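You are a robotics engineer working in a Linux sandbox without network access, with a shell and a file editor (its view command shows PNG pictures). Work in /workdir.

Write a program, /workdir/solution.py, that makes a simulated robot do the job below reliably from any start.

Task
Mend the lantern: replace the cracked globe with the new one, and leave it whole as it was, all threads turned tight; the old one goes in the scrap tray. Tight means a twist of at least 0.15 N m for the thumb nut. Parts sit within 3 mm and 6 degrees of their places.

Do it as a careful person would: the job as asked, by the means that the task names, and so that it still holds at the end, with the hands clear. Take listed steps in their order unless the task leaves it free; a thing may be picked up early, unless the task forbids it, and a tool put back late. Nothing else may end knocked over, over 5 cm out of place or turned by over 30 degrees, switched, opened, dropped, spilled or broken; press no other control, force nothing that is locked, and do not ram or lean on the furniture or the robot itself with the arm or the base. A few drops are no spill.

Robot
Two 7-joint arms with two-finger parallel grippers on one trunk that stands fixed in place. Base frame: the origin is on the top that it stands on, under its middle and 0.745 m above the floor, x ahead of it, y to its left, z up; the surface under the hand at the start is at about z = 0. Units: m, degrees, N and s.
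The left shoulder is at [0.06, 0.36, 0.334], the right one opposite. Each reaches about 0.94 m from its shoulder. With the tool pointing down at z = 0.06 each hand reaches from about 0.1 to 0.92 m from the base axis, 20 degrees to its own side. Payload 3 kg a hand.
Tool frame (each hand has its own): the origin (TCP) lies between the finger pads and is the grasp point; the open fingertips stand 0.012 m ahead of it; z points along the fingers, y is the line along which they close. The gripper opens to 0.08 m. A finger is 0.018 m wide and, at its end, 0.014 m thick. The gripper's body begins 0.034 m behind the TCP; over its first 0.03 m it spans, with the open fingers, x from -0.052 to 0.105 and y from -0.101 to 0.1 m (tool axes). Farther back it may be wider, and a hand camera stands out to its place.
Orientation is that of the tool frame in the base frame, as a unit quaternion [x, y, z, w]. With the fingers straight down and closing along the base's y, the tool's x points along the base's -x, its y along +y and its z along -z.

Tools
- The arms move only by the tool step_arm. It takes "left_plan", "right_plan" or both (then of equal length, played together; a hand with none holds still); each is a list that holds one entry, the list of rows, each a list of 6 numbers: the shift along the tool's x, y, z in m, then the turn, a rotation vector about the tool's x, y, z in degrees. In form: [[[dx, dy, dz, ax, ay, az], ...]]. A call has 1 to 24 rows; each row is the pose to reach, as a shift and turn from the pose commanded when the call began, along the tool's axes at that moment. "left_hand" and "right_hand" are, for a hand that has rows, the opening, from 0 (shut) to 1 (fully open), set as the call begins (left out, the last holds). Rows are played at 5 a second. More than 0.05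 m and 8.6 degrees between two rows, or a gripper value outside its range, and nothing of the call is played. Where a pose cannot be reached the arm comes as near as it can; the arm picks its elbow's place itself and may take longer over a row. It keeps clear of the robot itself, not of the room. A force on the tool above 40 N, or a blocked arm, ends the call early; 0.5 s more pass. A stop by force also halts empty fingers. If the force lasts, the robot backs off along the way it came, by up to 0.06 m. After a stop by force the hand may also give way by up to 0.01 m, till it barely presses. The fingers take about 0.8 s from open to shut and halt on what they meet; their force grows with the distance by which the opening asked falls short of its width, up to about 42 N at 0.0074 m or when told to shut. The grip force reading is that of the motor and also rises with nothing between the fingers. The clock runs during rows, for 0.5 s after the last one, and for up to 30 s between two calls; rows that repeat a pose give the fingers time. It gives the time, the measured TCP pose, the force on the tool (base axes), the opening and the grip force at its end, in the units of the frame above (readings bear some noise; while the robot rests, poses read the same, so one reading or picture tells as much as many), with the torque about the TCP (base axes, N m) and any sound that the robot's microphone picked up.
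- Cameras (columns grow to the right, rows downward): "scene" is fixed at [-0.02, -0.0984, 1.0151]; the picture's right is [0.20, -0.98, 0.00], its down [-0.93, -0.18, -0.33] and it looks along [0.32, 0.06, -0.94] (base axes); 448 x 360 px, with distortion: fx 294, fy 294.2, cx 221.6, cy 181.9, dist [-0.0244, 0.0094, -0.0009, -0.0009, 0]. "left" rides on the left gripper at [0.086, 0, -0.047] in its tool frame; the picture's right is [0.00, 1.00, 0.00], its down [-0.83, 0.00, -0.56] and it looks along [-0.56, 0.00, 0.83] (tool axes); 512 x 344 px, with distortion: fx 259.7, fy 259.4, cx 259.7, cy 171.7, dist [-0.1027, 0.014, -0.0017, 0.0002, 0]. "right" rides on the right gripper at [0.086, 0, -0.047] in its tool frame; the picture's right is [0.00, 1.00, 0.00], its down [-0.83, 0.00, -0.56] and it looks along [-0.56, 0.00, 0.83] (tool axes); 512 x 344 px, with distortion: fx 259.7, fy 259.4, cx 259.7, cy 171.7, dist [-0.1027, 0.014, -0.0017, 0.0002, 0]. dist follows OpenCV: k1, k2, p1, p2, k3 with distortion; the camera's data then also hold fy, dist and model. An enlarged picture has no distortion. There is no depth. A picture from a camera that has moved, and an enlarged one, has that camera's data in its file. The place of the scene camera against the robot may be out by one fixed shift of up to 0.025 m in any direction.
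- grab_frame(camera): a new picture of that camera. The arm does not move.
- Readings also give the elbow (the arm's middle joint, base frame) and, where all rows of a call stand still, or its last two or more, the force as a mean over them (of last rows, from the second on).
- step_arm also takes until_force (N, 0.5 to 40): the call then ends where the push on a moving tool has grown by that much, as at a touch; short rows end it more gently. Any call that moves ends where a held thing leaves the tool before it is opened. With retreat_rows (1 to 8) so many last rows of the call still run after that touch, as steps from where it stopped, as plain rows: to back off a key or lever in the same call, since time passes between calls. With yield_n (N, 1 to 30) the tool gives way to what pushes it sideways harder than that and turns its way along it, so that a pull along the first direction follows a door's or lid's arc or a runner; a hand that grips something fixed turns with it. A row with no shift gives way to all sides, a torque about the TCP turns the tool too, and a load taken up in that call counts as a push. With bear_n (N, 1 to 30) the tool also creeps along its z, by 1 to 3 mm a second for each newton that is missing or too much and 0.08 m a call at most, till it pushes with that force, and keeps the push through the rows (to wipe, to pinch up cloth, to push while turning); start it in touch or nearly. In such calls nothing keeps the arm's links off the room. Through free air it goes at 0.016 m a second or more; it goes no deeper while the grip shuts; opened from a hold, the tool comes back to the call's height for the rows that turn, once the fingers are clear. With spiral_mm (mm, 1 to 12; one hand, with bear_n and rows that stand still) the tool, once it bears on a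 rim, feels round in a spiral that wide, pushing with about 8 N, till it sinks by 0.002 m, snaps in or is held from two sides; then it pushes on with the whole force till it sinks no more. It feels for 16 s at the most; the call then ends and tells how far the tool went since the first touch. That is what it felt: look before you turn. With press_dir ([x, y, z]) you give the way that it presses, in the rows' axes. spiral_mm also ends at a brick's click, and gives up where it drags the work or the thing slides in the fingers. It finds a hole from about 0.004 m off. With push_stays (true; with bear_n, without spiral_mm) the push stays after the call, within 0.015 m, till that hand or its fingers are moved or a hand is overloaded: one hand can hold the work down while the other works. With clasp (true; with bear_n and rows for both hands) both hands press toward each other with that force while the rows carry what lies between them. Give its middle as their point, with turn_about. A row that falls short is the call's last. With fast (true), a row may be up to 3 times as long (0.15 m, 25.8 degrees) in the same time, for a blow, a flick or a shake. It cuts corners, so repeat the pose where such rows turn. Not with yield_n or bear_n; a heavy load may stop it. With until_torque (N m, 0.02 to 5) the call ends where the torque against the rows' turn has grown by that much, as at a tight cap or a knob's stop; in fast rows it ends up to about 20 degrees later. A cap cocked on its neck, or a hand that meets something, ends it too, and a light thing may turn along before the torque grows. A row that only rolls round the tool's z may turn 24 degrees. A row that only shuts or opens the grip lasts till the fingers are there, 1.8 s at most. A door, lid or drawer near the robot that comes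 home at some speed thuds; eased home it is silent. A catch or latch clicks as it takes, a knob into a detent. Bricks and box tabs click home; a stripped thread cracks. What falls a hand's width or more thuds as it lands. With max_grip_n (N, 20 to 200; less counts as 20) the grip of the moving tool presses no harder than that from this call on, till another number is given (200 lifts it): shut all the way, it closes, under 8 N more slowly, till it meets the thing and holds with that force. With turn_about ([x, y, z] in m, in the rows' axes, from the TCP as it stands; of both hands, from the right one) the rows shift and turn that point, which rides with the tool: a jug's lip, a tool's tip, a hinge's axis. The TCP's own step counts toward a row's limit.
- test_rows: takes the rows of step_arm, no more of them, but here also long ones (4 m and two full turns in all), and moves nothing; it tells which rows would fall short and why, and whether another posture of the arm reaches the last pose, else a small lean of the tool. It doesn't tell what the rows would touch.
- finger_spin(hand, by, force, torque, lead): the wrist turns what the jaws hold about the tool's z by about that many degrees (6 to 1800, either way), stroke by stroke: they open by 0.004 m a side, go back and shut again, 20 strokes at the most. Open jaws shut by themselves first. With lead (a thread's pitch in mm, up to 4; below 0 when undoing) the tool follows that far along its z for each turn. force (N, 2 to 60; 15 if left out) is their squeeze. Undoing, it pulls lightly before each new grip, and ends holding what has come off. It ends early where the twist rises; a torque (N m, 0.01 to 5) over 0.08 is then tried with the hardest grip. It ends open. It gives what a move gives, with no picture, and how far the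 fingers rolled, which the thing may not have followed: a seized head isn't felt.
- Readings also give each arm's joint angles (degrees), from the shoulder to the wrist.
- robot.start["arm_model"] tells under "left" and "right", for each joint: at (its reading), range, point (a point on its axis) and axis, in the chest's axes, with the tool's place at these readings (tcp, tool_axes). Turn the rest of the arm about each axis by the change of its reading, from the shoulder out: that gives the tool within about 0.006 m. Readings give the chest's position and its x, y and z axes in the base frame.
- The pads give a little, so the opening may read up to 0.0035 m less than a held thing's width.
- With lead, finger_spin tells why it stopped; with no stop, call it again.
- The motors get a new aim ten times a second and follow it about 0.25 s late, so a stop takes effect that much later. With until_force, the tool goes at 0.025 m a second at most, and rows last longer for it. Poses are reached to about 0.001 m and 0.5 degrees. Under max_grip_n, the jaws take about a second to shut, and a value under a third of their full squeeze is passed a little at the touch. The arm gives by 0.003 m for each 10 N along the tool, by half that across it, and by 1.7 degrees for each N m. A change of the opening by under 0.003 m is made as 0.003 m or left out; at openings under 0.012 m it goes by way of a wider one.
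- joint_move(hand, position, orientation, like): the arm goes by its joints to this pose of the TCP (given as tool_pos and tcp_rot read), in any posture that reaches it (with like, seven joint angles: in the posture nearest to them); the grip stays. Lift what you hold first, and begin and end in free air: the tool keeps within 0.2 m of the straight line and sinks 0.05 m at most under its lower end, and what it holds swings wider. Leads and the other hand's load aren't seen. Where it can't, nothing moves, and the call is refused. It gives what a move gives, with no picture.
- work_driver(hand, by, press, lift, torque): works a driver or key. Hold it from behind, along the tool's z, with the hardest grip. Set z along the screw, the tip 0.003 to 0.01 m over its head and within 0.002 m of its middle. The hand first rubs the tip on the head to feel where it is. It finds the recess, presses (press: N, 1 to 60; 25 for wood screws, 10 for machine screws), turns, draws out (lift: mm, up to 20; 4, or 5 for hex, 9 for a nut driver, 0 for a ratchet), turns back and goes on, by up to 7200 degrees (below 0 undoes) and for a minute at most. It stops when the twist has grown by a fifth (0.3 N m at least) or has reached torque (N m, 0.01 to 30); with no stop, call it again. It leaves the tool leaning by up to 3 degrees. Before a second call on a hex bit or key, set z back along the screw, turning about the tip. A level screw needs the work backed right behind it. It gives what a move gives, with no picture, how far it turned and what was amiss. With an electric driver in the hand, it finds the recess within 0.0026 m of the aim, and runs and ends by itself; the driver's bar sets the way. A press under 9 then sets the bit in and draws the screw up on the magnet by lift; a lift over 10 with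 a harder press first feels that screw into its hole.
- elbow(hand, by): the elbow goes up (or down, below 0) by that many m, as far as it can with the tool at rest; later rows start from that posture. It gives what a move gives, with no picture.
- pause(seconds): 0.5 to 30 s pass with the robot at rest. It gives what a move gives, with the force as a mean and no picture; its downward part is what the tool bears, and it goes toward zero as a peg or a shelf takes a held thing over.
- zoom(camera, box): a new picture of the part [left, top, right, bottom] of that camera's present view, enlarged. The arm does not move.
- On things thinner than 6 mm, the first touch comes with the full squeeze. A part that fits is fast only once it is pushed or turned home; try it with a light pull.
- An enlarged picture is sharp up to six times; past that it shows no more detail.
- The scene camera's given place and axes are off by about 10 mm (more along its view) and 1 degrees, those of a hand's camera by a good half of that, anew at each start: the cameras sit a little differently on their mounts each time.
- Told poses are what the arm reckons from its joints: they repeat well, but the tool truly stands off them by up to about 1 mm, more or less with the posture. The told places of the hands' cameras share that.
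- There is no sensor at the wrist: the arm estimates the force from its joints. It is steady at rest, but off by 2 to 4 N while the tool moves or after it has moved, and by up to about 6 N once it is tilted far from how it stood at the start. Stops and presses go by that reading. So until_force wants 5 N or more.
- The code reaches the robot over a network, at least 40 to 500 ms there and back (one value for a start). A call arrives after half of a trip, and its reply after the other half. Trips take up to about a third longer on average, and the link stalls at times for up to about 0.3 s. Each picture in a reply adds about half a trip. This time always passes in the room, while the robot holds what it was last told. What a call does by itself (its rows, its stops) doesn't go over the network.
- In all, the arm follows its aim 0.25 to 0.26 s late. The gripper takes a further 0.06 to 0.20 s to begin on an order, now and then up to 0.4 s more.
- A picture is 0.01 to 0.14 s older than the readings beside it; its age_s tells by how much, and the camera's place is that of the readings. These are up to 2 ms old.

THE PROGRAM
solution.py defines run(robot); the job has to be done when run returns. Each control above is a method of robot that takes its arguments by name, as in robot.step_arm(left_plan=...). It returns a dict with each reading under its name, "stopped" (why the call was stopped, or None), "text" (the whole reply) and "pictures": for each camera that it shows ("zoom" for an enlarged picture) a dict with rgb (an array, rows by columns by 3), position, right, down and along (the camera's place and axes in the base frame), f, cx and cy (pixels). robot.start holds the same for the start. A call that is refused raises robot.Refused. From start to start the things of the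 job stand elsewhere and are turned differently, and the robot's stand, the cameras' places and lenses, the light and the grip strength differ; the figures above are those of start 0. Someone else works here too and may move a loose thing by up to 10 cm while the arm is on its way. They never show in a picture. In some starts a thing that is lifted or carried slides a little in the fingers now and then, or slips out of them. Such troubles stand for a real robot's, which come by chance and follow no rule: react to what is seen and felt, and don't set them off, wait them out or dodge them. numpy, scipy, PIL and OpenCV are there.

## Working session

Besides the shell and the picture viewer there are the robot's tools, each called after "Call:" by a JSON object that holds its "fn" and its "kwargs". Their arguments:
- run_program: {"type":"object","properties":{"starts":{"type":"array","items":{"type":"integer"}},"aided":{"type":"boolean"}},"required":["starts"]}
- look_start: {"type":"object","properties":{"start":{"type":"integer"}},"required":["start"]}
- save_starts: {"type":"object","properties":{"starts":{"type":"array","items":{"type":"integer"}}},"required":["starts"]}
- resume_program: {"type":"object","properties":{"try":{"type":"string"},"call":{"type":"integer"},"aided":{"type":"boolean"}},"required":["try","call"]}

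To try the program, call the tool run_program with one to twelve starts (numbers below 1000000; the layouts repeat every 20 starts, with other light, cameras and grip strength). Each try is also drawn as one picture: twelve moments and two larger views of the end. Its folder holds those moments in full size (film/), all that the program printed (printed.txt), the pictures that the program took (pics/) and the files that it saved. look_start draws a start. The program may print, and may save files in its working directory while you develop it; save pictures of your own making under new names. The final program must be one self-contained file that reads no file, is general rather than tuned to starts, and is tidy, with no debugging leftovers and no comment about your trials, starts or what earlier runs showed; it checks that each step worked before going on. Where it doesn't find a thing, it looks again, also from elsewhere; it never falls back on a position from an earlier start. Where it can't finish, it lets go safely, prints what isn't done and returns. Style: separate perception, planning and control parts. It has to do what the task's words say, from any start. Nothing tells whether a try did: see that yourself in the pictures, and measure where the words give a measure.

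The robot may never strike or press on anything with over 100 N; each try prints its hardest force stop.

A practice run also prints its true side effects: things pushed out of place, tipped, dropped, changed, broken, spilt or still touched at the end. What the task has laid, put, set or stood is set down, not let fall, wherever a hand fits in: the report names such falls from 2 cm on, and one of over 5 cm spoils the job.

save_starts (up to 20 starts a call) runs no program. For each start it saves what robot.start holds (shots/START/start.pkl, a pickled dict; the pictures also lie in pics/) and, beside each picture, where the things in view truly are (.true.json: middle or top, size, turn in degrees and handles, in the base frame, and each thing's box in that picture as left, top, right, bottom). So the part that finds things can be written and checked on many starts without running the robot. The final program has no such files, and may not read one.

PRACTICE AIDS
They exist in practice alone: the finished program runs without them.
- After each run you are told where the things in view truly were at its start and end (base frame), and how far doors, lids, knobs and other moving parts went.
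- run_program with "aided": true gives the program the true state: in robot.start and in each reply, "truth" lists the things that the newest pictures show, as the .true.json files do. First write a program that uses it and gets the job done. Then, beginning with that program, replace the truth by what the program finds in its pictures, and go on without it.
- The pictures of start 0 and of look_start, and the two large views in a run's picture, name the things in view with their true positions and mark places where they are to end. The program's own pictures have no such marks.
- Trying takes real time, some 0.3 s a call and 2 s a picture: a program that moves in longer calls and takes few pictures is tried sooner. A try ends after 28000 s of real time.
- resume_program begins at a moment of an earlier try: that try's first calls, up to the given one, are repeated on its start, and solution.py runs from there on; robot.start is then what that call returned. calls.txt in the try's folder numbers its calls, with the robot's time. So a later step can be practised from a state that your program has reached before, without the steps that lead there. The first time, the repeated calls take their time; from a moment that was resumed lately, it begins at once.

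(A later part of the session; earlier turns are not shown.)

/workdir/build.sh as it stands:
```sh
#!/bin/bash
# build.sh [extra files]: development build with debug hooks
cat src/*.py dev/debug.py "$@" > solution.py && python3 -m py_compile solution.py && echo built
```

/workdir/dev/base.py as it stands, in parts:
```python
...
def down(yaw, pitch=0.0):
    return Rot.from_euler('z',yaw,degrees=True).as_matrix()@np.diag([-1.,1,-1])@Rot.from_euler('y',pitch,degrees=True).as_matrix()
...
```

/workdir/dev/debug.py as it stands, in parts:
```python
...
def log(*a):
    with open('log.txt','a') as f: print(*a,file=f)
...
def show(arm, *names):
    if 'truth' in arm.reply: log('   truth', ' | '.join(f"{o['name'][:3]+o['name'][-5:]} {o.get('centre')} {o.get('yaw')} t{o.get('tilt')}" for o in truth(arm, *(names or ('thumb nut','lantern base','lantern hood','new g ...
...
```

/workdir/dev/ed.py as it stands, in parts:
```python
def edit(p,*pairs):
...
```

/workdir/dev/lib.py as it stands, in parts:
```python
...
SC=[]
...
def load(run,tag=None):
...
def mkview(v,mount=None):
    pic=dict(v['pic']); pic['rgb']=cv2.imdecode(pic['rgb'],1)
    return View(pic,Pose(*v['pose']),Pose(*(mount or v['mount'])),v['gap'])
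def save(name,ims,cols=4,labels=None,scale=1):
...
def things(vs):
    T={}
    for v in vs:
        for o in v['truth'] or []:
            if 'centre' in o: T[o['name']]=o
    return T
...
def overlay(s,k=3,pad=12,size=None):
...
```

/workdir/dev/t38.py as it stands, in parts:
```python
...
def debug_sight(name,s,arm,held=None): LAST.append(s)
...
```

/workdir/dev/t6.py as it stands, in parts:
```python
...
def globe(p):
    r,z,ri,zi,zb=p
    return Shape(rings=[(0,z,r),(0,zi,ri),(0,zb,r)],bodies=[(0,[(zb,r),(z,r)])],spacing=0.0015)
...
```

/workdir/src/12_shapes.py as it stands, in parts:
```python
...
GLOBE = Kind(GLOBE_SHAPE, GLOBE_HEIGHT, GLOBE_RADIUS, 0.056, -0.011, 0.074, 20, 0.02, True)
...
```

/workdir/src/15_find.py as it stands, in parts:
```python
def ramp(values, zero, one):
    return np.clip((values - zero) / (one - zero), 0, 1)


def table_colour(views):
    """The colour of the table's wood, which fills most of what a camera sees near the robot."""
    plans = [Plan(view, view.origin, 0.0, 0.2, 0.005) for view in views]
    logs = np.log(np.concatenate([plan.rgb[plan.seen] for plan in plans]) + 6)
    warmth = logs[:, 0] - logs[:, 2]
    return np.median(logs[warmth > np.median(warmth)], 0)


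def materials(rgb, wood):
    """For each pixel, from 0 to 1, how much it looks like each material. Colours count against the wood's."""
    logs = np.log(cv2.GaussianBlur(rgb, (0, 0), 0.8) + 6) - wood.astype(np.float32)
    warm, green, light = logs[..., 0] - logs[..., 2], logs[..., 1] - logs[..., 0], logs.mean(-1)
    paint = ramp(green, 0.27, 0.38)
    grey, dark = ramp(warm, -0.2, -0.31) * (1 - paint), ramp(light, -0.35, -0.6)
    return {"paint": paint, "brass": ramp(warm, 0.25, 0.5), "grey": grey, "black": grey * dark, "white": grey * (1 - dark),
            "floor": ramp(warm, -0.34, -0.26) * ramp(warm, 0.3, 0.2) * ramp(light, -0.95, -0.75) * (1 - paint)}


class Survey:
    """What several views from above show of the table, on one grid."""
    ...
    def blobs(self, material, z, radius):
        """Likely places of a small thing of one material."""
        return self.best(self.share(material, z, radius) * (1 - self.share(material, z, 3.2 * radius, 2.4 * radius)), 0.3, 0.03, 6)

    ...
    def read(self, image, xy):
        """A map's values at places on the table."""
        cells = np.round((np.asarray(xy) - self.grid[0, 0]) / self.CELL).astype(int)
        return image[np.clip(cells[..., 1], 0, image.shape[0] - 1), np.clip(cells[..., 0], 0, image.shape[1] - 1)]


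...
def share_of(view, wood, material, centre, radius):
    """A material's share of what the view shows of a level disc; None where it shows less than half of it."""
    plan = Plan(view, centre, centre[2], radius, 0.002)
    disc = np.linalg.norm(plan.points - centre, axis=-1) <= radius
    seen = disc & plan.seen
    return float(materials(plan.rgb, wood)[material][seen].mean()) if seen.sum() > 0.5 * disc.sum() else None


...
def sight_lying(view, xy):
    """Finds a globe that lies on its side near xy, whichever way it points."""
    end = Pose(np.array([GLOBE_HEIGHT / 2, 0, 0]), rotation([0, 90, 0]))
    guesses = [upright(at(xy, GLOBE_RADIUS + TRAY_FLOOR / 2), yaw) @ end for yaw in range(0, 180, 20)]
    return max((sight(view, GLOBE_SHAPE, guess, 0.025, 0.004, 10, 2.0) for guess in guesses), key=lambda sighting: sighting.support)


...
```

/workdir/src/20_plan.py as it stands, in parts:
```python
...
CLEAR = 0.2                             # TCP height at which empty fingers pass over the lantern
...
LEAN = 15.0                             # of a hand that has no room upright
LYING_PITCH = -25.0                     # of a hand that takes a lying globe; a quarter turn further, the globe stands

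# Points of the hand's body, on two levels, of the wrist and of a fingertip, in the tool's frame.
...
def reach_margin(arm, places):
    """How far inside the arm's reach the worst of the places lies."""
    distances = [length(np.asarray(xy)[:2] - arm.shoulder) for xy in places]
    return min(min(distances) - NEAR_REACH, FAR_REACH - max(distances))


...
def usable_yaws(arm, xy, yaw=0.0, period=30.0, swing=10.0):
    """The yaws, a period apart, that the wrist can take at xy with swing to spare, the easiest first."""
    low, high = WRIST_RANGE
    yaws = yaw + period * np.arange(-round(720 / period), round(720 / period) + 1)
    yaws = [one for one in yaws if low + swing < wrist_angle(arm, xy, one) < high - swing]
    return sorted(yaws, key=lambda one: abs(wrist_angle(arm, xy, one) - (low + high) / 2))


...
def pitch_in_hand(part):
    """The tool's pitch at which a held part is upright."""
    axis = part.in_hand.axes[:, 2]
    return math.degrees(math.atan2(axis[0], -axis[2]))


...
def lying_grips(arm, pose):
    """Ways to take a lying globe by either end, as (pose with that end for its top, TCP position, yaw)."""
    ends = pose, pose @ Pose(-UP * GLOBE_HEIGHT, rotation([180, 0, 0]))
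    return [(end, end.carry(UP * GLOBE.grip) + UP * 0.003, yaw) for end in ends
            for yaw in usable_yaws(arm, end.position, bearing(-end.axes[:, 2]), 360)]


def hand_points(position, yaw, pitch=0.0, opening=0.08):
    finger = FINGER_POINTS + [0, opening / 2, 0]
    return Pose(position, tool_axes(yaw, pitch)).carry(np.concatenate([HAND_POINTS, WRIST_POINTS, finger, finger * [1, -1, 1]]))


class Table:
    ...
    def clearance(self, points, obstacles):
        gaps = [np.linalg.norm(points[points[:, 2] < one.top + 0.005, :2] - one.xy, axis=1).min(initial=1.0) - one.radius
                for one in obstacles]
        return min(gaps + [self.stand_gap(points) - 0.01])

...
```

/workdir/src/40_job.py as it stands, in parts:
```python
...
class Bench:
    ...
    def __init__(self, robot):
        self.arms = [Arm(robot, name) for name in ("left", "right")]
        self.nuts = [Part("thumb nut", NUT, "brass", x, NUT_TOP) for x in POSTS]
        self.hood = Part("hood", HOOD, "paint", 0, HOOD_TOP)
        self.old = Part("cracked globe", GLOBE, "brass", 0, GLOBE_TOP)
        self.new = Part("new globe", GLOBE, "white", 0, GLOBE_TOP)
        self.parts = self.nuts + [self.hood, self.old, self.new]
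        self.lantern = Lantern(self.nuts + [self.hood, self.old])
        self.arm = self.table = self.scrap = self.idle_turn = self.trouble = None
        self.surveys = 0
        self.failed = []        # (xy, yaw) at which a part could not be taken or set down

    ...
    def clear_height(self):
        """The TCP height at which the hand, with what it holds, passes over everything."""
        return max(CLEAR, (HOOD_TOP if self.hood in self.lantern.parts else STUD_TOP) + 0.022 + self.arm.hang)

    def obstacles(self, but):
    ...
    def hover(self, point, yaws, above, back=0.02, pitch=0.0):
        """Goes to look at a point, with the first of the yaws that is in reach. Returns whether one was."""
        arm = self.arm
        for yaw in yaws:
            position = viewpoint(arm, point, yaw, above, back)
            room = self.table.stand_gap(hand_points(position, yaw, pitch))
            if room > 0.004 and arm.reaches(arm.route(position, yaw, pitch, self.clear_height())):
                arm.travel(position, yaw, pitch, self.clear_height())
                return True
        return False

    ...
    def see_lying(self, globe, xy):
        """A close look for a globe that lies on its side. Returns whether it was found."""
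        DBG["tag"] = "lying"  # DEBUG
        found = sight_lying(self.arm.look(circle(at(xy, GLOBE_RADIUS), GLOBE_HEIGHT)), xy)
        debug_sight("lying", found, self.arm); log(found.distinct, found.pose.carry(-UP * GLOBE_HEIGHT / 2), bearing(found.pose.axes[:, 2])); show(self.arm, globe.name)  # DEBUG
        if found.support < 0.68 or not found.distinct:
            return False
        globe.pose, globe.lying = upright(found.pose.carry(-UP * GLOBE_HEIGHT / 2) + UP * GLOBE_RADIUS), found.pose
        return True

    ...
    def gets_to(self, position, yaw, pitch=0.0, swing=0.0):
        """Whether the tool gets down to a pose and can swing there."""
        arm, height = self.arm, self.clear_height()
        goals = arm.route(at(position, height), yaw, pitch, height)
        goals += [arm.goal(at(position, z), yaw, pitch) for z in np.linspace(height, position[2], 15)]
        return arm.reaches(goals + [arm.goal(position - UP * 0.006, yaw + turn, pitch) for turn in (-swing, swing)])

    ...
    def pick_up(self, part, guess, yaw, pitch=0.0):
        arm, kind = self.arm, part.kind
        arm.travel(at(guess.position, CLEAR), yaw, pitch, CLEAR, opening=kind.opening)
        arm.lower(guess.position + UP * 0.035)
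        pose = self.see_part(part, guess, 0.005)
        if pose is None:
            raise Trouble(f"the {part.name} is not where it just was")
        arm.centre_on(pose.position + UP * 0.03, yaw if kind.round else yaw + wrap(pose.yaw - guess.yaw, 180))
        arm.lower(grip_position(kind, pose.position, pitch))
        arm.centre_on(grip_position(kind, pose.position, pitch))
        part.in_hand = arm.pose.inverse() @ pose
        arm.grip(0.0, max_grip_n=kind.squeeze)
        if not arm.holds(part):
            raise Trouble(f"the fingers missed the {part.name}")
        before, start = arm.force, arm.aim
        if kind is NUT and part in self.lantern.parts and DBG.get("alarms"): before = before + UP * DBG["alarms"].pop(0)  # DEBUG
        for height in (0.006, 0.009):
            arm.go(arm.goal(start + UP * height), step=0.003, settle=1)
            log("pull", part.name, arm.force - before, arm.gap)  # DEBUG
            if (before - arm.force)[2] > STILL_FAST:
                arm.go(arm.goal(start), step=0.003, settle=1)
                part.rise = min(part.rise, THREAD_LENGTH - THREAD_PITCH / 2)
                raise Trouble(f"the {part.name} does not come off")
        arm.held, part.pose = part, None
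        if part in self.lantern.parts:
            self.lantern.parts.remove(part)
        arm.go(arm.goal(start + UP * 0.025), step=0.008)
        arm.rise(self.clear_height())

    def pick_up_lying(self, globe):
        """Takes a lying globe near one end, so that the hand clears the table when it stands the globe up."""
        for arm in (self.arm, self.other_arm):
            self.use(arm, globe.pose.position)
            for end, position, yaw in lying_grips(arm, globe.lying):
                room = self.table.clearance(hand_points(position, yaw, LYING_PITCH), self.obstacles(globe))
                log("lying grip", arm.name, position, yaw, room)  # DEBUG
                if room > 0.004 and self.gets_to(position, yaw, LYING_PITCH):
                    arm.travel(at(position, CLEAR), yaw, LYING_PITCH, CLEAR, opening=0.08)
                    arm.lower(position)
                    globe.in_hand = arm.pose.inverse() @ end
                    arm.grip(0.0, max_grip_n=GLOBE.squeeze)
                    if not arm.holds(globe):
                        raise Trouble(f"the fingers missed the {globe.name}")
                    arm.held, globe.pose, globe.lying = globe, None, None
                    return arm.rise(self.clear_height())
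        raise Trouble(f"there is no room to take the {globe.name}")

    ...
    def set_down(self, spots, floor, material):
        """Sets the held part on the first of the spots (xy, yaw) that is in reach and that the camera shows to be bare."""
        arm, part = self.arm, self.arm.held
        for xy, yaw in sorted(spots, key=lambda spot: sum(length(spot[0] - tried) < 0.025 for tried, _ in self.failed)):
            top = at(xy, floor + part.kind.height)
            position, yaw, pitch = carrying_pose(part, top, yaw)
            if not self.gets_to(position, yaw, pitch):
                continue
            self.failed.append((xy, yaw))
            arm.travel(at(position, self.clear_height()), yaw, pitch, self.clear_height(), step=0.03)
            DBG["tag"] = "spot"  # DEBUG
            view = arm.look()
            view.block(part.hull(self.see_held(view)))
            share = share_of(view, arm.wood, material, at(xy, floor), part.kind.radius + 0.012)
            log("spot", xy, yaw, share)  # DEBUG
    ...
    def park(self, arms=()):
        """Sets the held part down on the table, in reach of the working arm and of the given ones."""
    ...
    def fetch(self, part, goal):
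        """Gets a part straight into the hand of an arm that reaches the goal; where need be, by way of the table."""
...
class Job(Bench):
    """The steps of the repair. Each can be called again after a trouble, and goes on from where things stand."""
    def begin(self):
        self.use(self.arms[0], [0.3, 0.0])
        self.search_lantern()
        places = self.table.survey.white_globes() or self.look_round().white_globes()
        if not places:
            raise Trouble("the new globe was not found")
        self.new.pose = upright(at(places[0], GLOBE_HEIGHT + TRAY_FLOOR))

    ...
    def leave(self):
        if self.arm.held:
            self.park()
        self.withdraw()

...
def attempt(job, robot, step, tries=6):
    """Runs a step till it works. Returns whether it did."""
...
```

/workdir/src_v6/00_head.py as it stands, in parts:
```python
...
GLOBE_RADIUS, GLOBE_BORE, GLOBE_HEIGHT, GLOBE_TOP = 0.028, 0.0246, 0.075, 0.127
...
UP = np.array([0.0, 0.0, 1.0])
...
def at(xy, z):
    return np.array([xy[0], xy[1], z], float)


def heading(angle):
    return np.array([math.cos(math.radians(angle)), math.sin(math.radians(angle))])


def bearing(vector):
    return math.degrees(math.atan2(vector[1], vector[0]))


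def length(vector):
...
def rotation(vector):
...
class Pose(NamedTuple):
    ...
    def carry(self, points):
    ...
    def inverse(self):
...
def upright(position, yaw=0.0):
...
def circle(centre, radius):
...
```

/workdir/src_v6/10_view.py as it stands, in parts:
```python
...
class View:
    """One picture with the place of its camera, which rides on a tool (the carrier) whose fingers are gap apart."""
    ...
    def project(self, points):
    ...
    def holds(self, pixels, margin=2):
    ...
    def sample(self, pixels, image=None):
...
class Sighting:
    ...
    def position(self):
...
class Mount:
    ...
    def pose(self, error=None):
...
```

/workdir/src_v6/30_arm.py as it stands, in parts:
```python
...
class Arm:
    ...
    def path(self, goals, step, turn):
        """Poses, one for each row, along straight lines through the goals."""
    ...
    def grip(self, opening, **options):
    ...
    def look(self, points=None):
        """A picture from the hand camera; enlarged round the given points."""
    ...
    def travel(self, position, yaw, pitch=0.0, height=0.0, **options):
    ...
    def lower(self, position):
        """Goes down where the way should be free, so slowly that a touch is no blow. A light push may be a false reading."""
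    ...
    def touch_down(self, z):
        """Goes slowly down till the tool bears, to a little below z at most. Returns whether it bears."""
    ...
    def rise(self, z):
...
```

View /workdir/runs/047_start12/film.png

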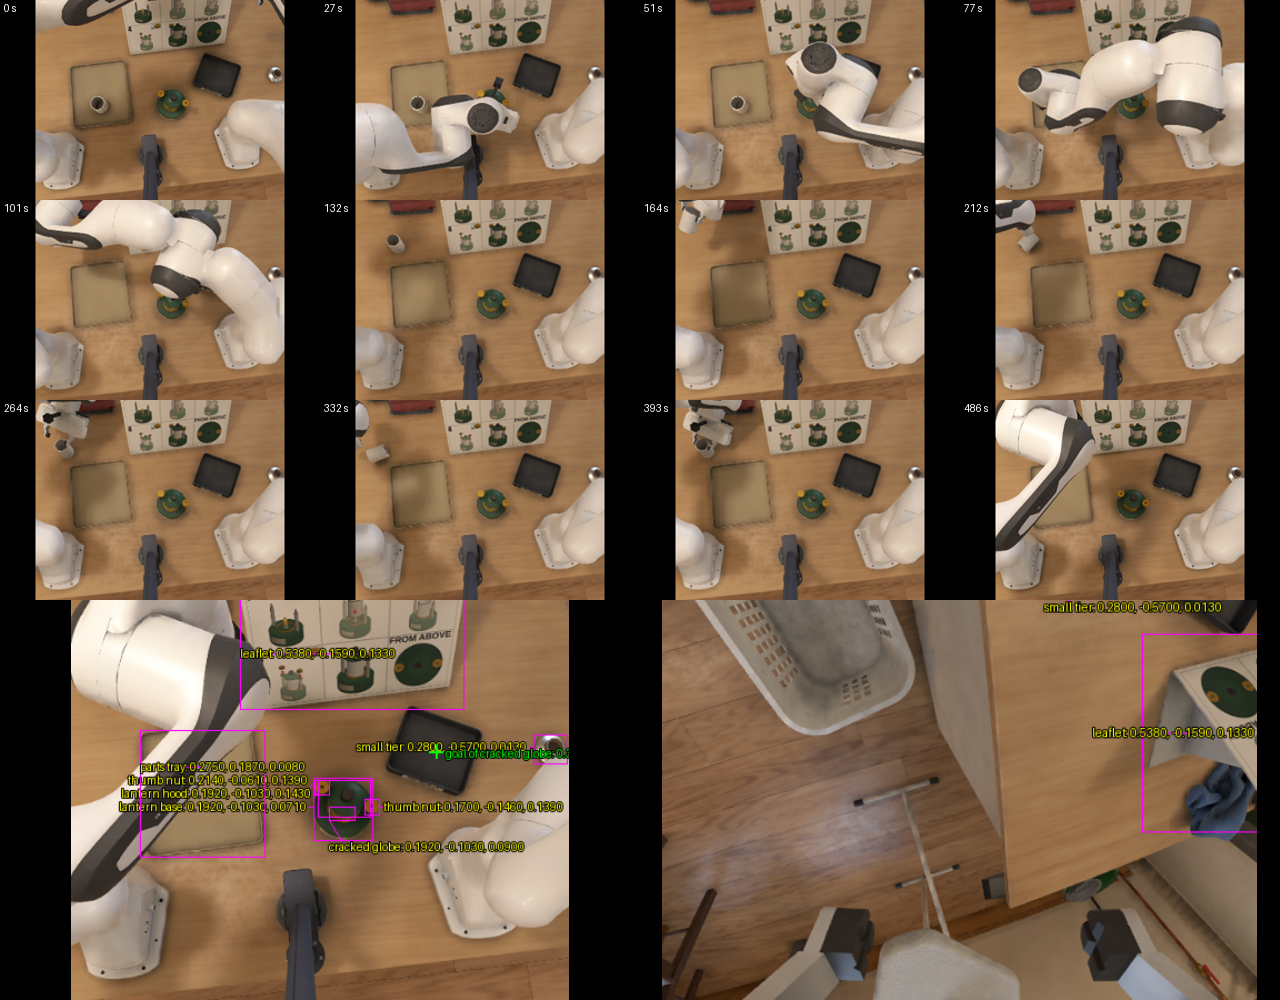

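```bash
cd /workdir && python3 - <<'E'
from dev.ed import edit
edit('src/20_plan.py',
('''    """Ways to take a lying globe by either end, as (pose with that end for its top, TCP position, yaw)."""
    ends = pose, pose @ Pose(-UP * GLOBE_HEIGHT, rotation([180, 0, 0]))
    return [(end, end.carry(UP * GLOBE.grip) + UP * 0.003, yaw) for end in ends
            for yaw in usable_yaws(arm, end.position, bearing(-end.axes[:, 2]), 360)]
''','''    """Ways to take a lying globe by either end, as (its pose with that end for its top, TCP position, yaw, pitch)."""
    ends = pose, pose @ Pose(-UP * GLOBE_HEIGHT, rotation([180, 0, 0]))
    return [(end, end.carry(UP * GLOBE.grip) + UP * 0.003, yaw, pitch) for pitch in LYING_PITCHES for end in ends
            for yaw in usable_yaws(arm, end.position, bearing(pitch * end.axes[:, 2]), 360, 0)]
'''),
("""LYING_PITCH = -25.0                     # of a hand that takes a lying globe; a quarter turn further, the globe stands
""","""LYING_PITCHES = (-25.0, 50.0)           # at these the hand clears the table, and also after a quarter turn
"""))
edit('src/40_job.py',
("for end, position, yaw in lying_grips","for end, position, yaw, pitch in lying_grips"),
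("hand_points(position, yaw, LYING_PITCH)","hand_points(position, yaw, pitch)"),
("gets_to(position, yaw, LYING_PITCH)","gets_to(position, yaw, pitch)"),
("yaw, LYING_PITCH, CLEAR","yaw, pitch, CLEAR"),
("position, yaw, room)","position, yaw, pitch, room)"),
('''"""Takes a lying globe near one end, so that the hand clears the table when it stands the globe up."""''','''"""Takes a lying globe near one end. It then sits askew in the fingers, and comes upright as it is set down."""'''))
E
cat > dev/t44.py <<'E'
# false sightings of a lying globe
exec(open('/workdir/dev/lib.py').read())
import time
from multiprocessing import Pool
def job(run):
    rng=np.random.default_rng(1); out=[]
    for v in load(run):
        p=v['pose'][0]
        if v['tag'] not in('part','lying','spot','find') or p[2]<0.18: continue
        if any(o.get('tilt',0)>45 and 'globe' in o['name'] for o in v['truth'] or []): continue
        w=mkview(v)
        gl=[np.array(o['centre'][:2]) for o in v['truth'] or [] if 'globe' in o['name'] and o['centre'][2]<0.05 and length(p[:2]-o['centre'][:2])<0.1]
        for k in range(4 if gl else 1):
            xy=(gl[0] if gl else p[:2])+heading(rng.uniform(0,360))*rng.uniform(0,0.04)
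            t=time.time(); s=sight_lying(w,xy)
            out.append((s.support,bool(s.support>0.3 and s.distinct),bool(gl),run,v['n'],v['tag'],time.time()-t,overlay(s,size=(240,200)) if s.support>0.45 else None))
    return out
runs=[os.path.basename(d) for d in sorted(glob.glob('runs/027*')+glob.glob('runs/038*')+glob.glob('runs/042*'))]
with Pool(4) as P: out=sum(P.map(job,runs),[])
out.sort(key=lambda o:-o[0]); print(len(out),np.mean([o[6] for o in out]))
for o in out[:14]: print(o[:6])
w=[o for o in out if o[-1] is not None][:8]
save('my/t44.png',[o[-1] for o in w],cols=4,labels=['%.2f %d'%o[:2] for o in w])
E
nproc; OMP_NUM_THREADS=1 timeout 560 python3 dev/t44.py
```

```text
2
```

```bash
cd /workdir && pkill -f t44.py; sed -i "s/^runs=.*/runs=['027_start113','027_start115','027_start129','038_start200','042_start401','047_start12']/; s/Pool(4)/Pool(2)/; s/range(4 if gl else 1)/range(4 if gl else int(rng.random()<0.3))/" dev/t44.py && time OMP_NUM_THREADS=1 OPENBLAS_NUM_THREADS=1 timeout 570 python3 - <<'E'
import cv2; cv2.setNumThreads(0)
exec(open('dev/t44.py').read().replace("with Pool(2) as P: out=sum(P.map(job,runs),[])","out=sum(map(job,runs),[])"))
E
```

```text
94 5.171174493241818
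(0.6666666666666666, True, False, '042_start401', 48, 'part')
(0.6666666666666666, True, False, '042_start401', 159, 'part')
(0.6484848484848484, True, True, '027_start115', 95, 'part')
(0.5669291338582677, True, True, '027_start115', 95, 'part')
(0.5597269624573379, True, False, '027_start115', 44, 'spot')
(0.5451505016722408, False, True, '027_start115', 100, 'part')
(0.5433070866141733, True, True, '027_start115', 95, 'part')
(0.5372340425531915, False, False, '027_start113', 44, 'spot')
(0.5372168284789643, True, True, '027_start115', 95, 'part')
(0.5105820105820106, True, False, '027_start113', 92, 'spot')
(0.5059171597633136, True, True, '038_start200', 116, 'part')
(0.5, True, True, '042_start401', 102, 'part')
(0.49868766404199477, True, True, '038_start200', 116, 'part')
(0.4937888198757764, True, True, '038_start200', 116, 'part')
real	8m7.178s
user	6m51.771s
sys	1m15.216s
```

View /workdir/my/t44.png

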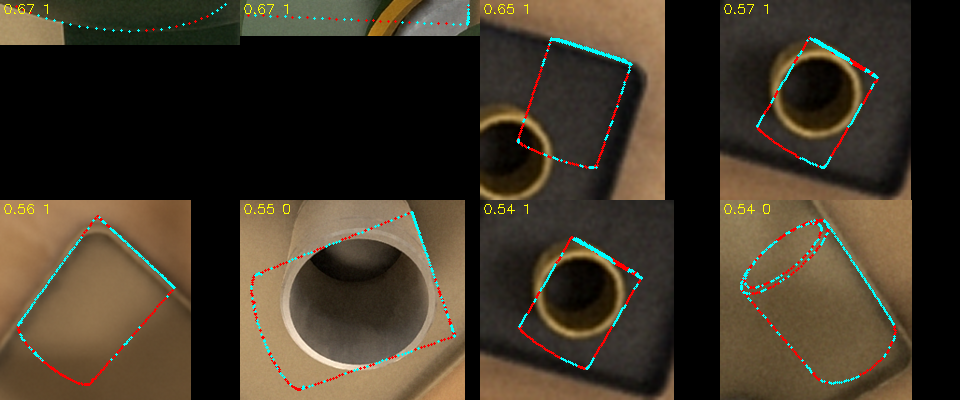

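```bash
cd /workdir && cat > dev/t45.py <<'E'
exec(open('/workdir/dev/lib.py').read())
ims=[];lab=[]
for run in ('047_start2','047_start8','047_start12'):
    for v in load(run,'lying')[:2]:
        w=mkview(v); o=[o for o in v['truth'] if o['name']=='new globe'][0]
        s=sight_lying(w,np.array(o['centre'][:2])+[0.012,-0.012]); ims.append(overlay(s,size=(300,240))); lab.append('%.2f n%d t%.0f'%(s.support,len(s.points),s.pose.tilt))
save('my/t45.png',ims,cols=3,labels=lab)
E
python3 dev/t45.py
```

```text
(no output)
```

View /workdir/my/t45.png

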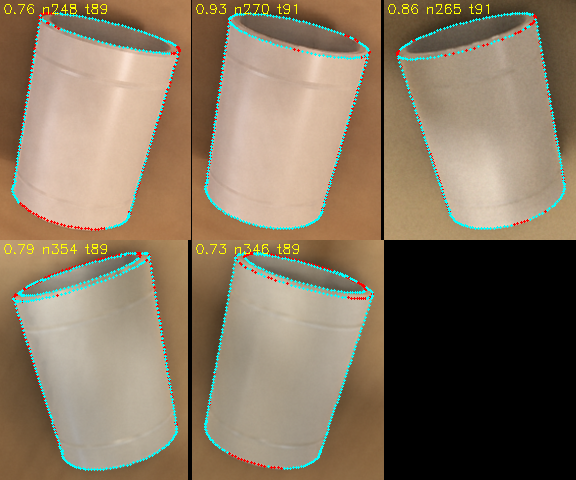

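```bash
cd /workdir && ls runs/039_start308/pics | tail -24 | tr '\n' ' '; cat $(ls runs/039_start308/pics/*.json | tail -1); cat > dev/t46.py <<'E'
exec(open('/workdir/dev/lib.py').read())
import json
def jview(f):
    d=json.load(open(f[:-4]+'.json')); d=d.get('camera',d) if isinstance(d.get('camera'),dict) else d
    pic=dict(d,rgb=cv2.imread(f)[...,::-1]); cam=Pose(np.array(d['position']),Rotation.from_matrix(np.c_[d['right'],d['down'],d['along']]).as_matrix())
    mount=Pose(np.array([0.086,0,-0.047]),np.c_[[0,1,0],[-0.83,0,-0.56],[-0.56,0,0.83]])
    return View(pic,cam@mount.inverse(),mount,0.074)
fs=sorted(glob.glob('runs/039_start308/pics/*.png'))[-14:]
vs=[jview(f) for f in fs]; wide=[v for v,f in zip(vs,fs) if 'zoom' not in f]
wood=table_colour(wide[-3:]); sv=Survey(wide[-3:],wood); print(sv.blobs('brass',0.045,0.028),SC)
ims=[];lab=[]
for v,f in zip(vs,fs):
    c=np.array([0.056,0.076,0.028])
    if v.holds(v.project(c[None]))[0] and len(ims)<4:
        s=sight_lying(v,c[:2]); m=s.pose.carry(-UP*GLOBE_HEIGHT/2); ims.append(overlay(s,size=(300,240))); lab.append('%.2f %s'%(s.support,share_of(v,wood,'brass',m,0.02))); print(f,lab[-1],m)
save('my/t46.png',ims,cols=4,labels=lab)
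for run in ('047_start2','047_start8','047_start12'):
    for v in load(run,'lying')[:2]:
        o=[o for o in v['truth'] if o['name']=='new globe'][0]; print(run,share_of(mkview(v),v['wood'],'white',np.array(o['centre']),0.02))
E
python3 dev/t46.py
```

```text
447_right.json 447_right.png 451_zoom.json 451_zoom.png 456_zoom.json 456_zoom.png 458_right.json 458_right.png 460_right.json 460_right.png 462_right.json 462_right.png 465_zoom.json 465_zoom.png 470_zoom.json 470_zoom.png 472_right.json 472_right.png 474_right.json 474_right.png 477_right.json 477_right.png 480_zoom.json 480_zoom.png {"position": [0.1232, 0.0017, 0.2467], "right": [-0.8656, -0.5007, -0.0026], "down": [-0.4157, 0.7159, 0.561], "along": [-0.279, 0.4867, -0.8278], "f": 563.3, "cx": 251.8, "cy": 312.3, "age_s": 0.118}[array([0.09 , 0.068])] [array([0.42], dtype=float32)]
runs/039_start308/pics/443_right.png 0.72 0.11171693354845047 [0.0633 0.0713 0.0299]
runs/039_start308/pics/445_right.png 0.79 0.20188049972057343 [0.0622 0.073  0.0295]
runs/039_start308/pics/447_right.png 0.84 0.25649896264076233 [0.0617 0.0731 0.0317]
runs/039_start308/pics/451_zoom.png 0.73 0.17228874564170837 [0.0553 0.0736 0.0345]
047_start2 1.0
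047_start2 1.0
047_start8 1.0
047_start12 1.0
047_start12 1.0
```

View /workdir/my/t46.png

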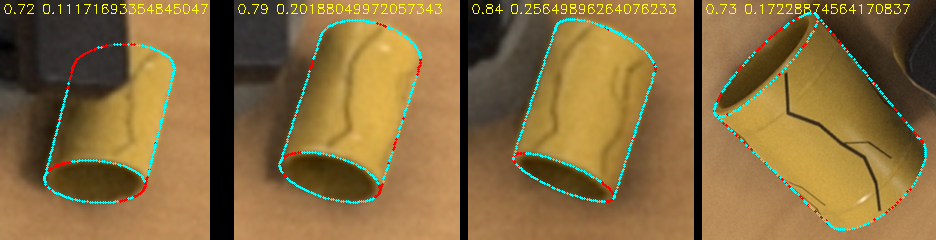

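```bash
cd /workdir && cat > dev/t47.py <<'E'
exec(open('/workdir/dev/t46.py').read().split("ims=[];lab=[]")[0])
def stats(v,wood,pts):
    px=v.project(pts); ok=v.holds(px)
    if ok.mean()<0.8: return None
    l=np.log(v.sample(px[ok][None],cv2.GaussianBlur(v.rgb,(0,0),0.8))[0]+6)-wood
    return np.median(l[:,0]-l[:,2]),np.median(l[:,1]-l[:,0]),np.median(l[:,1]-l[:,2]),np.median(l.mean(-1))
for v in vs[:4]:
    print('lying',np.round(stats(v,wood,circle(np.array([0.06,0.073,0.03]),0.015)) or 0,2))
R={}
for d in sorted(glob.glob('runs/02[47]*')+glob.glob('runs/038*')+glob.glob('runs/04[126]*')):
    if not os.path.exists(d+'/views.pkl'): continue
    for v in load(os.path.basename(d)):
        if v['tag'] not in('survey','part','spot') or v['wood'] is None or v['pose'][0][2]<0.18: continue
        w=None
        for o in v['truth'] or []:
            c=np.array(o.get('centre',[0,0,9]))
            if o['name']=='cracked globe' and c[2]<0.05 or o['name']=='thumb nut' and c[2]<0.02 or o['name']=='lantern hood' and c[2]<0.03:
                w=w or mkview(v)
                s=stats(w,v['wood'],circle(c+UP*(0.007 if 'nut' in o['name'] else 0),0.008 if 'nut' in o['name'] else 0.018))
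                if s: R.setdefault(o['name'],[]).append(s)
for k,x in R.items(): print(k,len(x),'\n',np.round(np.percentile(x,[0,10,50,90,100],axis=0).T,2))
E
python3 dev/t47.py
```

```text
[array([0.09 , 0.068])] [array([0.42], dtype=float32)]
lying [ 0.28  0.05  0.33 -0.01]
lying [0.3  0.05 0.35 0.09]
lying [0.31 0.05 0.36 0.06]
lying [0.29 0.06 0.35 0.  ]
thumb nut 230 
 [[-0.64  0.25  0.8   1.01  1.19]
 [-0.13 -0.11 -0.07  0.04  0.33]
 [-0.34  0.33  0.74  0.91  1.06]
 [-0.71 -0.51 -0.27  0.19  0.88]]
lantern hood 63 
 [[-0.65 -0.62 -0.56 -0.52  0.23]
 [ 0.1   0.46  0.49  0.53  0.56]
 [-0.15 -0.12 -0.08 -0.05  0.32]
 [-0.86 -0.74 -0.54 -0.39  0.13]]
cracked globe 46 
 [[-0.15 -0.06  0.41  0.47  0.51]
 [-0.01  0.    0.03  0.07  0.12]
 [-0.09  0.02  0.44  0.48  0.52]
 [-2.18 -2.03 -0.62 -0.24 -0.12]]
```

```bash
cd /workdir && python3 - <<'E'
from dev.ed import edit
edit('src/15_find.py',
("""    return {"paint": paint, "brass": ramp(warm, 0.25, 0.5), "grey": grey, "black": grey * dark, "white": grey * (1 - dark),
""","""    return {"paint": paint, "brass": ramp(warm, 0.25, 0.5), "yellow": ramp(warm + green, 0.17, 0.3),
            "grey": grey, "black": grey * dark, "white": grey * (1 - dark),
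"""))
edit('src/40_job.py',
('GLOBE, "brass", 0','GLOBE, "yellow", 0'),
("""        found = sight_lying(self.arm.look(circle(at(xy, GLOBE_RADIUS), GLOBE_HEIGHT)), xy)
        debug_sight("lying", found, self.arm); log(found.distinct, found.pose.carry(-UP * GLOBE_HEIGHT / 2), bearing(found.pose.axes[:, 2])); show(self.arm, globe.name)  # DEBUG
        if found.support < 0.68 or not found.distinct:
            return False
        globe.pose, globe.lying = upright(found.pose.carry(-UP * GLOBE_HEIGHT / 2) + UP * GLOBE_RADIUS), found.pose
""","""        view = self.arm.look(circle(at(xy, GLOBE_RADIUS), GLOBE_HEIGHT))
        found = sight_lying(view, xy)
        middle = found.pose.carry(-UP * GLOBE_HEIGHT / 2)
        debug_sight("lying", found, self.arm); log(middle, bearing(found.pose.axes[:, 2]), share_of(view, self.arm.wood, globe.material, middle, 0.02)); show(self.arm, globe.name)  # DEBUG
        if found.support < 0.65 or (share_of(view, self.arm.wood, globe.material, middle, 0.02) or 0) < 0.6:
            return False
        globe.pose, globe.lying = upright(middle + UP * GLOBE_RADIUS), found.pose
"""))
E
cat > dev/t48.py <<'E'
exec(open('/workdir/dev/t46.py').read().split("ims=[];lab=[]")[0])
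SC.clear(); print(sv.blobs('yellow',0.045,0.028),SC)
for d in sorted(glob.glob('runs/02[247]*')+glob.glob('runs/038*')+glob.glob('runs/04[126]*')):
    if not os.path.exists(d+'/views.pkl'): continue
    vs=load(os.path.basename(d),'survey')
    for k in range(3,len(vs)-2,3):
        T=things(vs[k:k+3]); c=T.get('cracked globe',{}).get('centre',[0,0,9])
        if c[2]<0.05:
            ws=[mkview(v) for v in vs[k:k+3]]; s=Survey(ws,table_colour(ws)); o=[]
            for m in('brass','yellow'):
                SC.clear(); b=s.blobs(m,0.045,0.028); o.append([(round(length(xy-c[:2])*1000),float(np.round(q,2))) for xy,q in zip(b,SC[0].astype(float))])
            print(d,*o); break
E
python3 dev/t48.py
```

```text
[array([0.09 , 0.068])] [array([0.42], dtype=float32)]
[array([0.082, 0.072])] [array([0.94], dtype=float32)]
runs/024_start105 [(22, 0.47)] [(2, 0.69)]
runs/024_start106 [(21, 0.41)] [(4, 0.64)]
runs/024_start117 [(19, 0.42)] [(3, 0.67)]
runs/024_start132 [(17, 0.48)] [(1, 0.58)]
runs/027_start113 [(26, 0.48)] [(6, 0.7)]
runs/027_start119 [(2, 0.42)] [(2, 0.69)]
runs/027_start120 [(2, 0.47)] [(2, 0.68), (265, 0.33)]
runs/038_start200 [(7, 0.45)] [(4, 0.73)]
runs/041_start406 [(14, 0.46)] [(2, 0.65)]
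runs/042_start401 [(12, 0.48)] [(1, 0.72), (248, 0.35)]
runs/042_start406 [(20, 0.47)] [(1, 0.66)]
```

```bash
cd /workdir && cat > dev/e16.py <<'E'

def run(robot):
    """Topples the new globe on purpose, then lets fetch recover it."""
    global LYING_PITCHES
    job=Job(robot); rng=np.random.default_rng(int(abs(robot.start['left_tool_pos'][0])*1e4))
    job.begin(); g=job.new
    for n in range(2):
        if not attempt(job,robot,lambda: job.fetch(g,job.lantern.pose.position),2): return
        arm=job.arm; log('HELD',n,arm.reply['clock'],pitch_in_hand(g)); show(arm,'new globe')
        home=job.lantern.pose.position[:2]
        for k in range(2000):
            xy=rng.uniform([0.15,-0.35],[0.45,0.35]); yaw=rng.choice(usable_yaws(arm,xy))+rng.uniform(-15,15); pos=at(xy,0.095)
            if job.table.survey.read(job.table.even,xy)<0.05 or length(xy-home)<0.12 or reach_margin(arm,[xy])<0: continue
            if job.table.clearance(hand_points(pos,yaw,50),job.obstacles(g))>0.01 and job.gets_to(pos,yaw,50): break
        arm.travel(at(pos,job.clear_height()),yaw,50,job.clear_height()); arm.lower(pos); arm.touch_down(0.06)
        arm.held=None; arm.grip(0.08); arm.rise(0.24); arm.travel(arm.aim,arm.yaw,0)
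        robot.pause(seconds=3); arm.reply=robot.pause(seconds=0.5); log('DROPPED',xy); show(arm,'new globe')
        g.pose,g.yaw=upright(at(xy+0.08*heading(rng.uniform(0,360)),GLOBE_HEIGHT)),None
        LYING_PITCHES=((50.,-25.),(-25.,50.))[n]
    if attempt(job,robot,lambda: job.fetch(g,job.lantern.pose.position),2): log('HELD end',job.arm.reply['clock']); job.park()
    show(job.arm,'new globe'); job.leave()
E
./build.sh dev/e16.py
```

```text
built
```

Call:
{"fn": "run_program", "kwargs": {"starts": [2,5,7,14,17,19], "aided": true}}

```text
start 2: the program ran to its end; ended at 453 s after 218 calls; force stops 0; side effects: none; picture: runs/048_start2/film.png
truly, at the start (base frame, m): lantern base middle [0.382, 0.002, 0.071], turned -80.0 degrees; new globe middle [0.211, 0.204, 0.042], turned 73.0 degrees; lantern hood middle [0.382, 0.002, 0.143], turned -80.0 degrees; thumb nut middle [0.373, 0.049, 0.139], turned -80.0 degrees; thumb nut middle [0.39, -0.045, 0.139], turned -80.0 degrees; cracked globe middle [0.382, 0.002, 0.09], turned -80.0 degrees; scrap tray top [0.328, -0.2, 0.004], turned -75.0 degrees; scrap tray middle [0.328, -0.2, 0.015], turned -75.0 degrees; leaflet middle [0.575, 0.03, 0.133], turned -90.0 degrees; small tier middle [0.33, -0.47, 0.013], turned -93.0 degrees; folded red shorts middle [0.846, 0.357, 0.024], turned 91.0 degrees; folded grey shorts middle [0.853, 0.371, 0.008], turned 89.0 degrees
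truly, at the end (base frame, m): lantern base middle [0.382, 0.002, 0.071], turned -80.0 degrees; new globe middle [0.366, 0.304, 0.042], turned -116.0 degrees; lantern hood middle [0.382, 0.002, 0.143], turned -80.0 degrees; thumb nut middle [0.373, 0.049, 0.139], turned -80.0 degrees; thumb nut middle [0.39, -0.045, 0.139], turned -80.0 degrees; cracked globe middle [0.382, 0.002, 0.09], turned -80.0 degrees; scrap tray top [0.328, -0.2, 0.004], turned -75.0 degrees; scrap tray middle [0.328, -0.2, 0.015], turned -75.0 degrees; leaflet middle [0.575, 0.03, 0.133], turned -90.0 degrees

start 5: the program crashed; ended at 420 s after 348 calls; force stops 0; side effects: lantern globe is still touched; picture: runs/048_start5/film.png
truly, at the start (base frame, m): lantern base middle [0.355, -0.013, 0.071], turned -60.0 degrees; new globe middle [0.343, 0.171, 0.042], turned 151.0 degrees; lantern hood middle [0.355, -0.013, 0.143], turned -60.0 degrees; thumb nut middle [0.331, 0.028, 0.139], turned -60.0 degrees; thumb nut middle [0.379, -0.055, 0.139], turned -60.0 degrees; cracked globe middle [0.355, -0.013, 0.09], turned -60.0 degrees; scrap tray top [0.28, -0.227, 0.004], turned -72.0 degrees; scrap tray middle [0.28, -0.227, 0.015], turned -72.0 degrees; leaflet middle [0.575, 0.03, 0.133], turned -90.0 degrees; small tier middle [0.33, -0.47, 0.013], turned -93.0 degrees; parts tray middle [0.316, 0.253, 0.008], turned -93.0 degrees
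truly, at the end (base frame, m): lantern base middle [0.355, -0.013, 0.071], turned -60.0 degrees; new globe middle [0.57, -0.383, 0.231], turned -146.0 degrees; lantern hood middle [0.355, -0.013, 0.143], turned -60.0 degrees; thumb nut middle [0.331, 0.028, 0.139], turned -60.0 degrees; thumb nut middle [0.379, -0.055, 0.139], turned -60.0 degrees; cracked globe middle [0.355, -0.013, 0.09], turned -60.0 degrees; scrap tray top [0.28, -0.227, 0.004], turned -72.0 degrees; small tier middle [0.33, -0.47, 0.013], turned -93.0 degrees; scrap tray middle [0.28, -0.227, 0.015], turned -72.0 degrees; leaflet middle [0.575, 0.03, 0.133], turned -90.0 degrees
Trouble: the new globe is not as it was in the fingers
Trouble: the new globe is not as it was in the fingers
Traceback (most recent call last):
  File "solution.py", line 1916, in run
    show(job.arm,'new globe'); job.leave()
                               ~~~~~~~~~^^
  File "solution.py", line 1808, in leave
    self.park()
    ~~~~~~~~~^^
  File "solution.py", line 1455, in park
    if self.set_down(spots, 0.0, "floor"):
       ~~~~~~~~~~~~~^^^^^^^^^^^^^^^^^^^^^
  File "solution.py", line 1426, in set_down
    view.block(part.hull(self.see_held(view)))
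                         ~~~~~~~~~~~~~^^^^^^
  File "solution.py", line 1307, in see_held
    raise Trouble(f"the {part.name} is not as it was in the fingers")
<run_path>.Trouble: the new globe is not as it was in the fingers

start 7: the program ran to its end; ended at 119 s after 73 calls; force stops 0; side effects: lantern globe is still touched; picture: runs/048_start7/film.png
truly, at the start (base frame, m): lantern base middle [0.224, 0.066, 0.071], turned -127.0 degrees; new globe middle [0.239, 0.301, 0.042], turned -155.0 degrees; lantern hood middle [0.224, 0.066, 0.143], turned -127.0 degrees; thumb nut middle [0.253, 0.104, 0.139], turned -127.0 degrees; thumb nut middle [0.195, 0.028, 0.139], turned -127.0 degrees; cracked globe middle [0.224, 0.066, 0.09], turned -127.0 degrees; scrap tray top [0.257, -0.166, 0.004], turned -114.0 degrees; leaflet middle [0.547, 0.077, 0.133], turned -90.0 degrees; parts tray middle [0.28, 0.316, 0.008], turned -93.0 degrees; blue pyjama shorts middle [0.846, 0.049, 0.034], its own corners (two of the hem, then the upper outer ends) [[0.892, 0.038, 0.001], [0.883, 0.168, 0.001], [0.779, 0.167, 0.006], [0.753, 0.019, 0.002]], the middle of its top edge [0.826, 0.124, 0.001], 18% lying open
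truly, at the end (base frame, m): lantern base middle [0.224, 0.066, 0.071], turned -127.0 degrees; new globe middle [0.326, 0.258, 0.042], turned -154.0 degrees; lantern hood middle [0.224, 0.066, 0.143], turned -127.0 degrees; thumb nut middle [0.253, 0.104, 0.139], turned -127.0 degrees; thumb nut middle [0.195, 0.028, 0.139], turned -127.0 degrees; cracked globe middle [0.224, 0.066, 0.09], turned -127.0 degrees; scrap tray top [0.257, -0.166, 0.004], turned -114.0 degrees; parts tray middle [0.28, 0.316, 0.008], turned -93.0 degrees; leaflet middle [0.547, 0.077, 0.133], turned -90.0 degrees; scrap tray middle [0.257, -0.166, 0.015], turned -114.0 degrees
Trouble: the new globe is not where it just was
Trouble: the fingers missed the new globe

start 14: the program ran to its end; ended at 452 s after 215 calls; force stops 0; side effects: none; picture: runs/048_start14/film.png
truly, at the start (base frame, m): lantern base middle [0.36, -0.098, 0.071], turned -121.0 degrees; new globe middle [0.254, 0.124, 0.042], turned -169.0 degrees; lantern hood middle [0.36, -0.098, 0.143], turned -121.0 degrees; thumb nut middle [0.385, -0.057, 0.139], turned -121.0 degrees; thumb nut middle [0.335, -0.139, 0.139], turned -121.0 degrees; cracked globe middle [0.36, -0.098, 0.09], turned -121.0 degrees; scrap tray top [0.279, -0.3, 0.004], turned -75.0 degrees; leaflet middle [0.567, -0.044, 0.133], turned -90.0 degrees; scrap tray middle [0.279, -0.3, 0.015], turned -75.0 degrees; blue pyjama shorts middle [0.846, -0.101, 0.034], its own corners (two of the hem, then the upper outer ends) [[0.892, -0.111, 0.001], [0.883, 0.018, 0.001], [0.779, 0.017, 0.006], [0.753, -0.131, 0.002]], the middle of its top edge [0.826, -0.025, 0.001], 18% lying open; parts tray middle [0.263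, 0.157, 0.008], turned -101.0 degrees; small tier middle [0.33, -0.57, 0.013], turned -93.0 degrees
truly, at the end (base frame, m): lantern base middle [0.36, -0.098, 0.071], turned -121.0 degrees; new globe middle [0.222, 0.112, 0.042], turned -100.0 degrees; lantern hood middle [0.36, -0.098, 0.143], turned -121.0 degrees; thumb nut middle [0.385, -0.057, 0.139], turned -121.0 degrees; thumb nut middle [0.335, -0.139, 0.139], turned -121.0 degrees; cracked globe middle [0.36, -0.098, 0.09], turned -121.0 degrees; scrap tray top [0.279, -0.3, 0.004], turned -75.0 degrees; leaflet middle [0.567, -0.044, 0.133], turned -90.0 degrees
Trouble: the fingers missed the new globe

start 17: the program ran to its end; ended at 249 s after 108 calls; force stops 0; side effects: lantern globe is still touched; picture: runs/048_start17/film.png
truly, at the start (base frame, m): lantern base middle [0.255, -0.122, 0.071], turned -88.0 degrees; new globe middle [0.266, 0.186, 0.042], turned 21.0 degrees; lantern hood middle [0.255, -0.122, 0.143], turned -88.0 degrees; thumb nut middle [0.253, -0.074, 0.139], turned -88.0 degrees; thumb nut middle [0.257, -0.17, 0.139], turned -88.0 degrees; cracked globe middle [0.255, -0.122, 0.09], turned -88.0 degrees; scrap tray top [0.274, -0.33, 0.004], turned -90.0 degrees; leaflet middle [0.557, -0.036, 0.133], turned -94.0 degrees; small tier middle [0.33, -0.57, 0.013], turned -93.0 degrees; scrap tray middle [0.274, -0.33, 0.015], turned -90.0 degrees; parts tray middle [0.288, 0.2, 0.008], turned -92.0 degrees
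truly, at the end (base frame, m): lantern base middle [0.255, -0.122, 0.071], turned -88.0 degrees; new globe middle [0.332, -0.039, 0.028], turned 1.0 degrees; lantern hood middle [0.255, -0.122, 0.143], turned -88.0 degrees; thumb nut middle [0.253, -0.074, 0.139], turned -88.0 degrees; thumb nut middle [0.257, -0.17, 0.139], turned -88.0 degrees; cracked globe middle [0.255, -0.122, 0.09], turned -88.0 degrees; scrap tray top [0.274, -0.33, 0.004], turned -90.0 degrees; parts tray middle [0.288, 0.2, 0.008], turned -92.0 degrees; leaflet middle [0.557, -0.036, 0.133], turned -94.0 degrees; scrap tray middle [0.274, -0.33, 0.015], turned -90.0 degrees; small tier middle [0.33, -0.57, 0.013], turned -93.0 degrees
Trouble: the fingers missed the new globe
Trouble: the fingers missed the new globe

start 19: the program ran to its end; ended at 435 s after 231 calls; force stops 0; side effects: none; picture: runs/048_start19/film.png
truly, at the start (base frame, m): lantern base middle [0.235, -0.069, 0.071], turned -80.0 degrees; new globe middle [0.245, 0.117, 0.042], turned 27.0 degrees; lantern hood middle [0.235, -0.069, 0.143], turned -80.0 degrees; thumb nut middle [0.227, -0.022, 0.139], turned -80.0 degrees; thumb nut middle [0.243, -0.116, 0.139], turned -80.0 degrees; cracked globe middle [0.235, -0.069, 0.09], turned -80.0 degrees; scrap tray top [0.31, -0.263, 0.004], turned -103.0 degrees; leaflet middle [0.586, -0.136, 0.133], turned -86.0 degrees; scrap tray middle [0.31, -0.263, 0.015], turned -103.0 degrees
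truly, at the end (base frame, m): lantern base middle [0.235, -0.069, 0.071], turned -80.0 degrees; new globe middle [0.334, 0.241, 0.042], turned -49.0 degrees; lantern hood middle [0.235, -0.069, 0.143], turned -80.0 degrees; thumb nut middle [0.227, -0.022, 0.139], turned -80.0 degrees; thumb nut middle [0.243, -0.116, 0.139], turned -80.0 degrees; cracked globe middle [0.235, -0.069, 0.09], turned -80.0 degrees; scrap tray top [0.31, -0.263, 0.004], turned -103.0 degrees; leaflet middle [0.586, -0.136, 0.133], turned -86.0 degrees; scrap tray middle [0.31, -0.263, 0.015], turned -103.0 degrees
Trouble: the right arm was stopped: right hand out of reach, approached as far as the arm can
Trouble: something is in the way of the right hand
```

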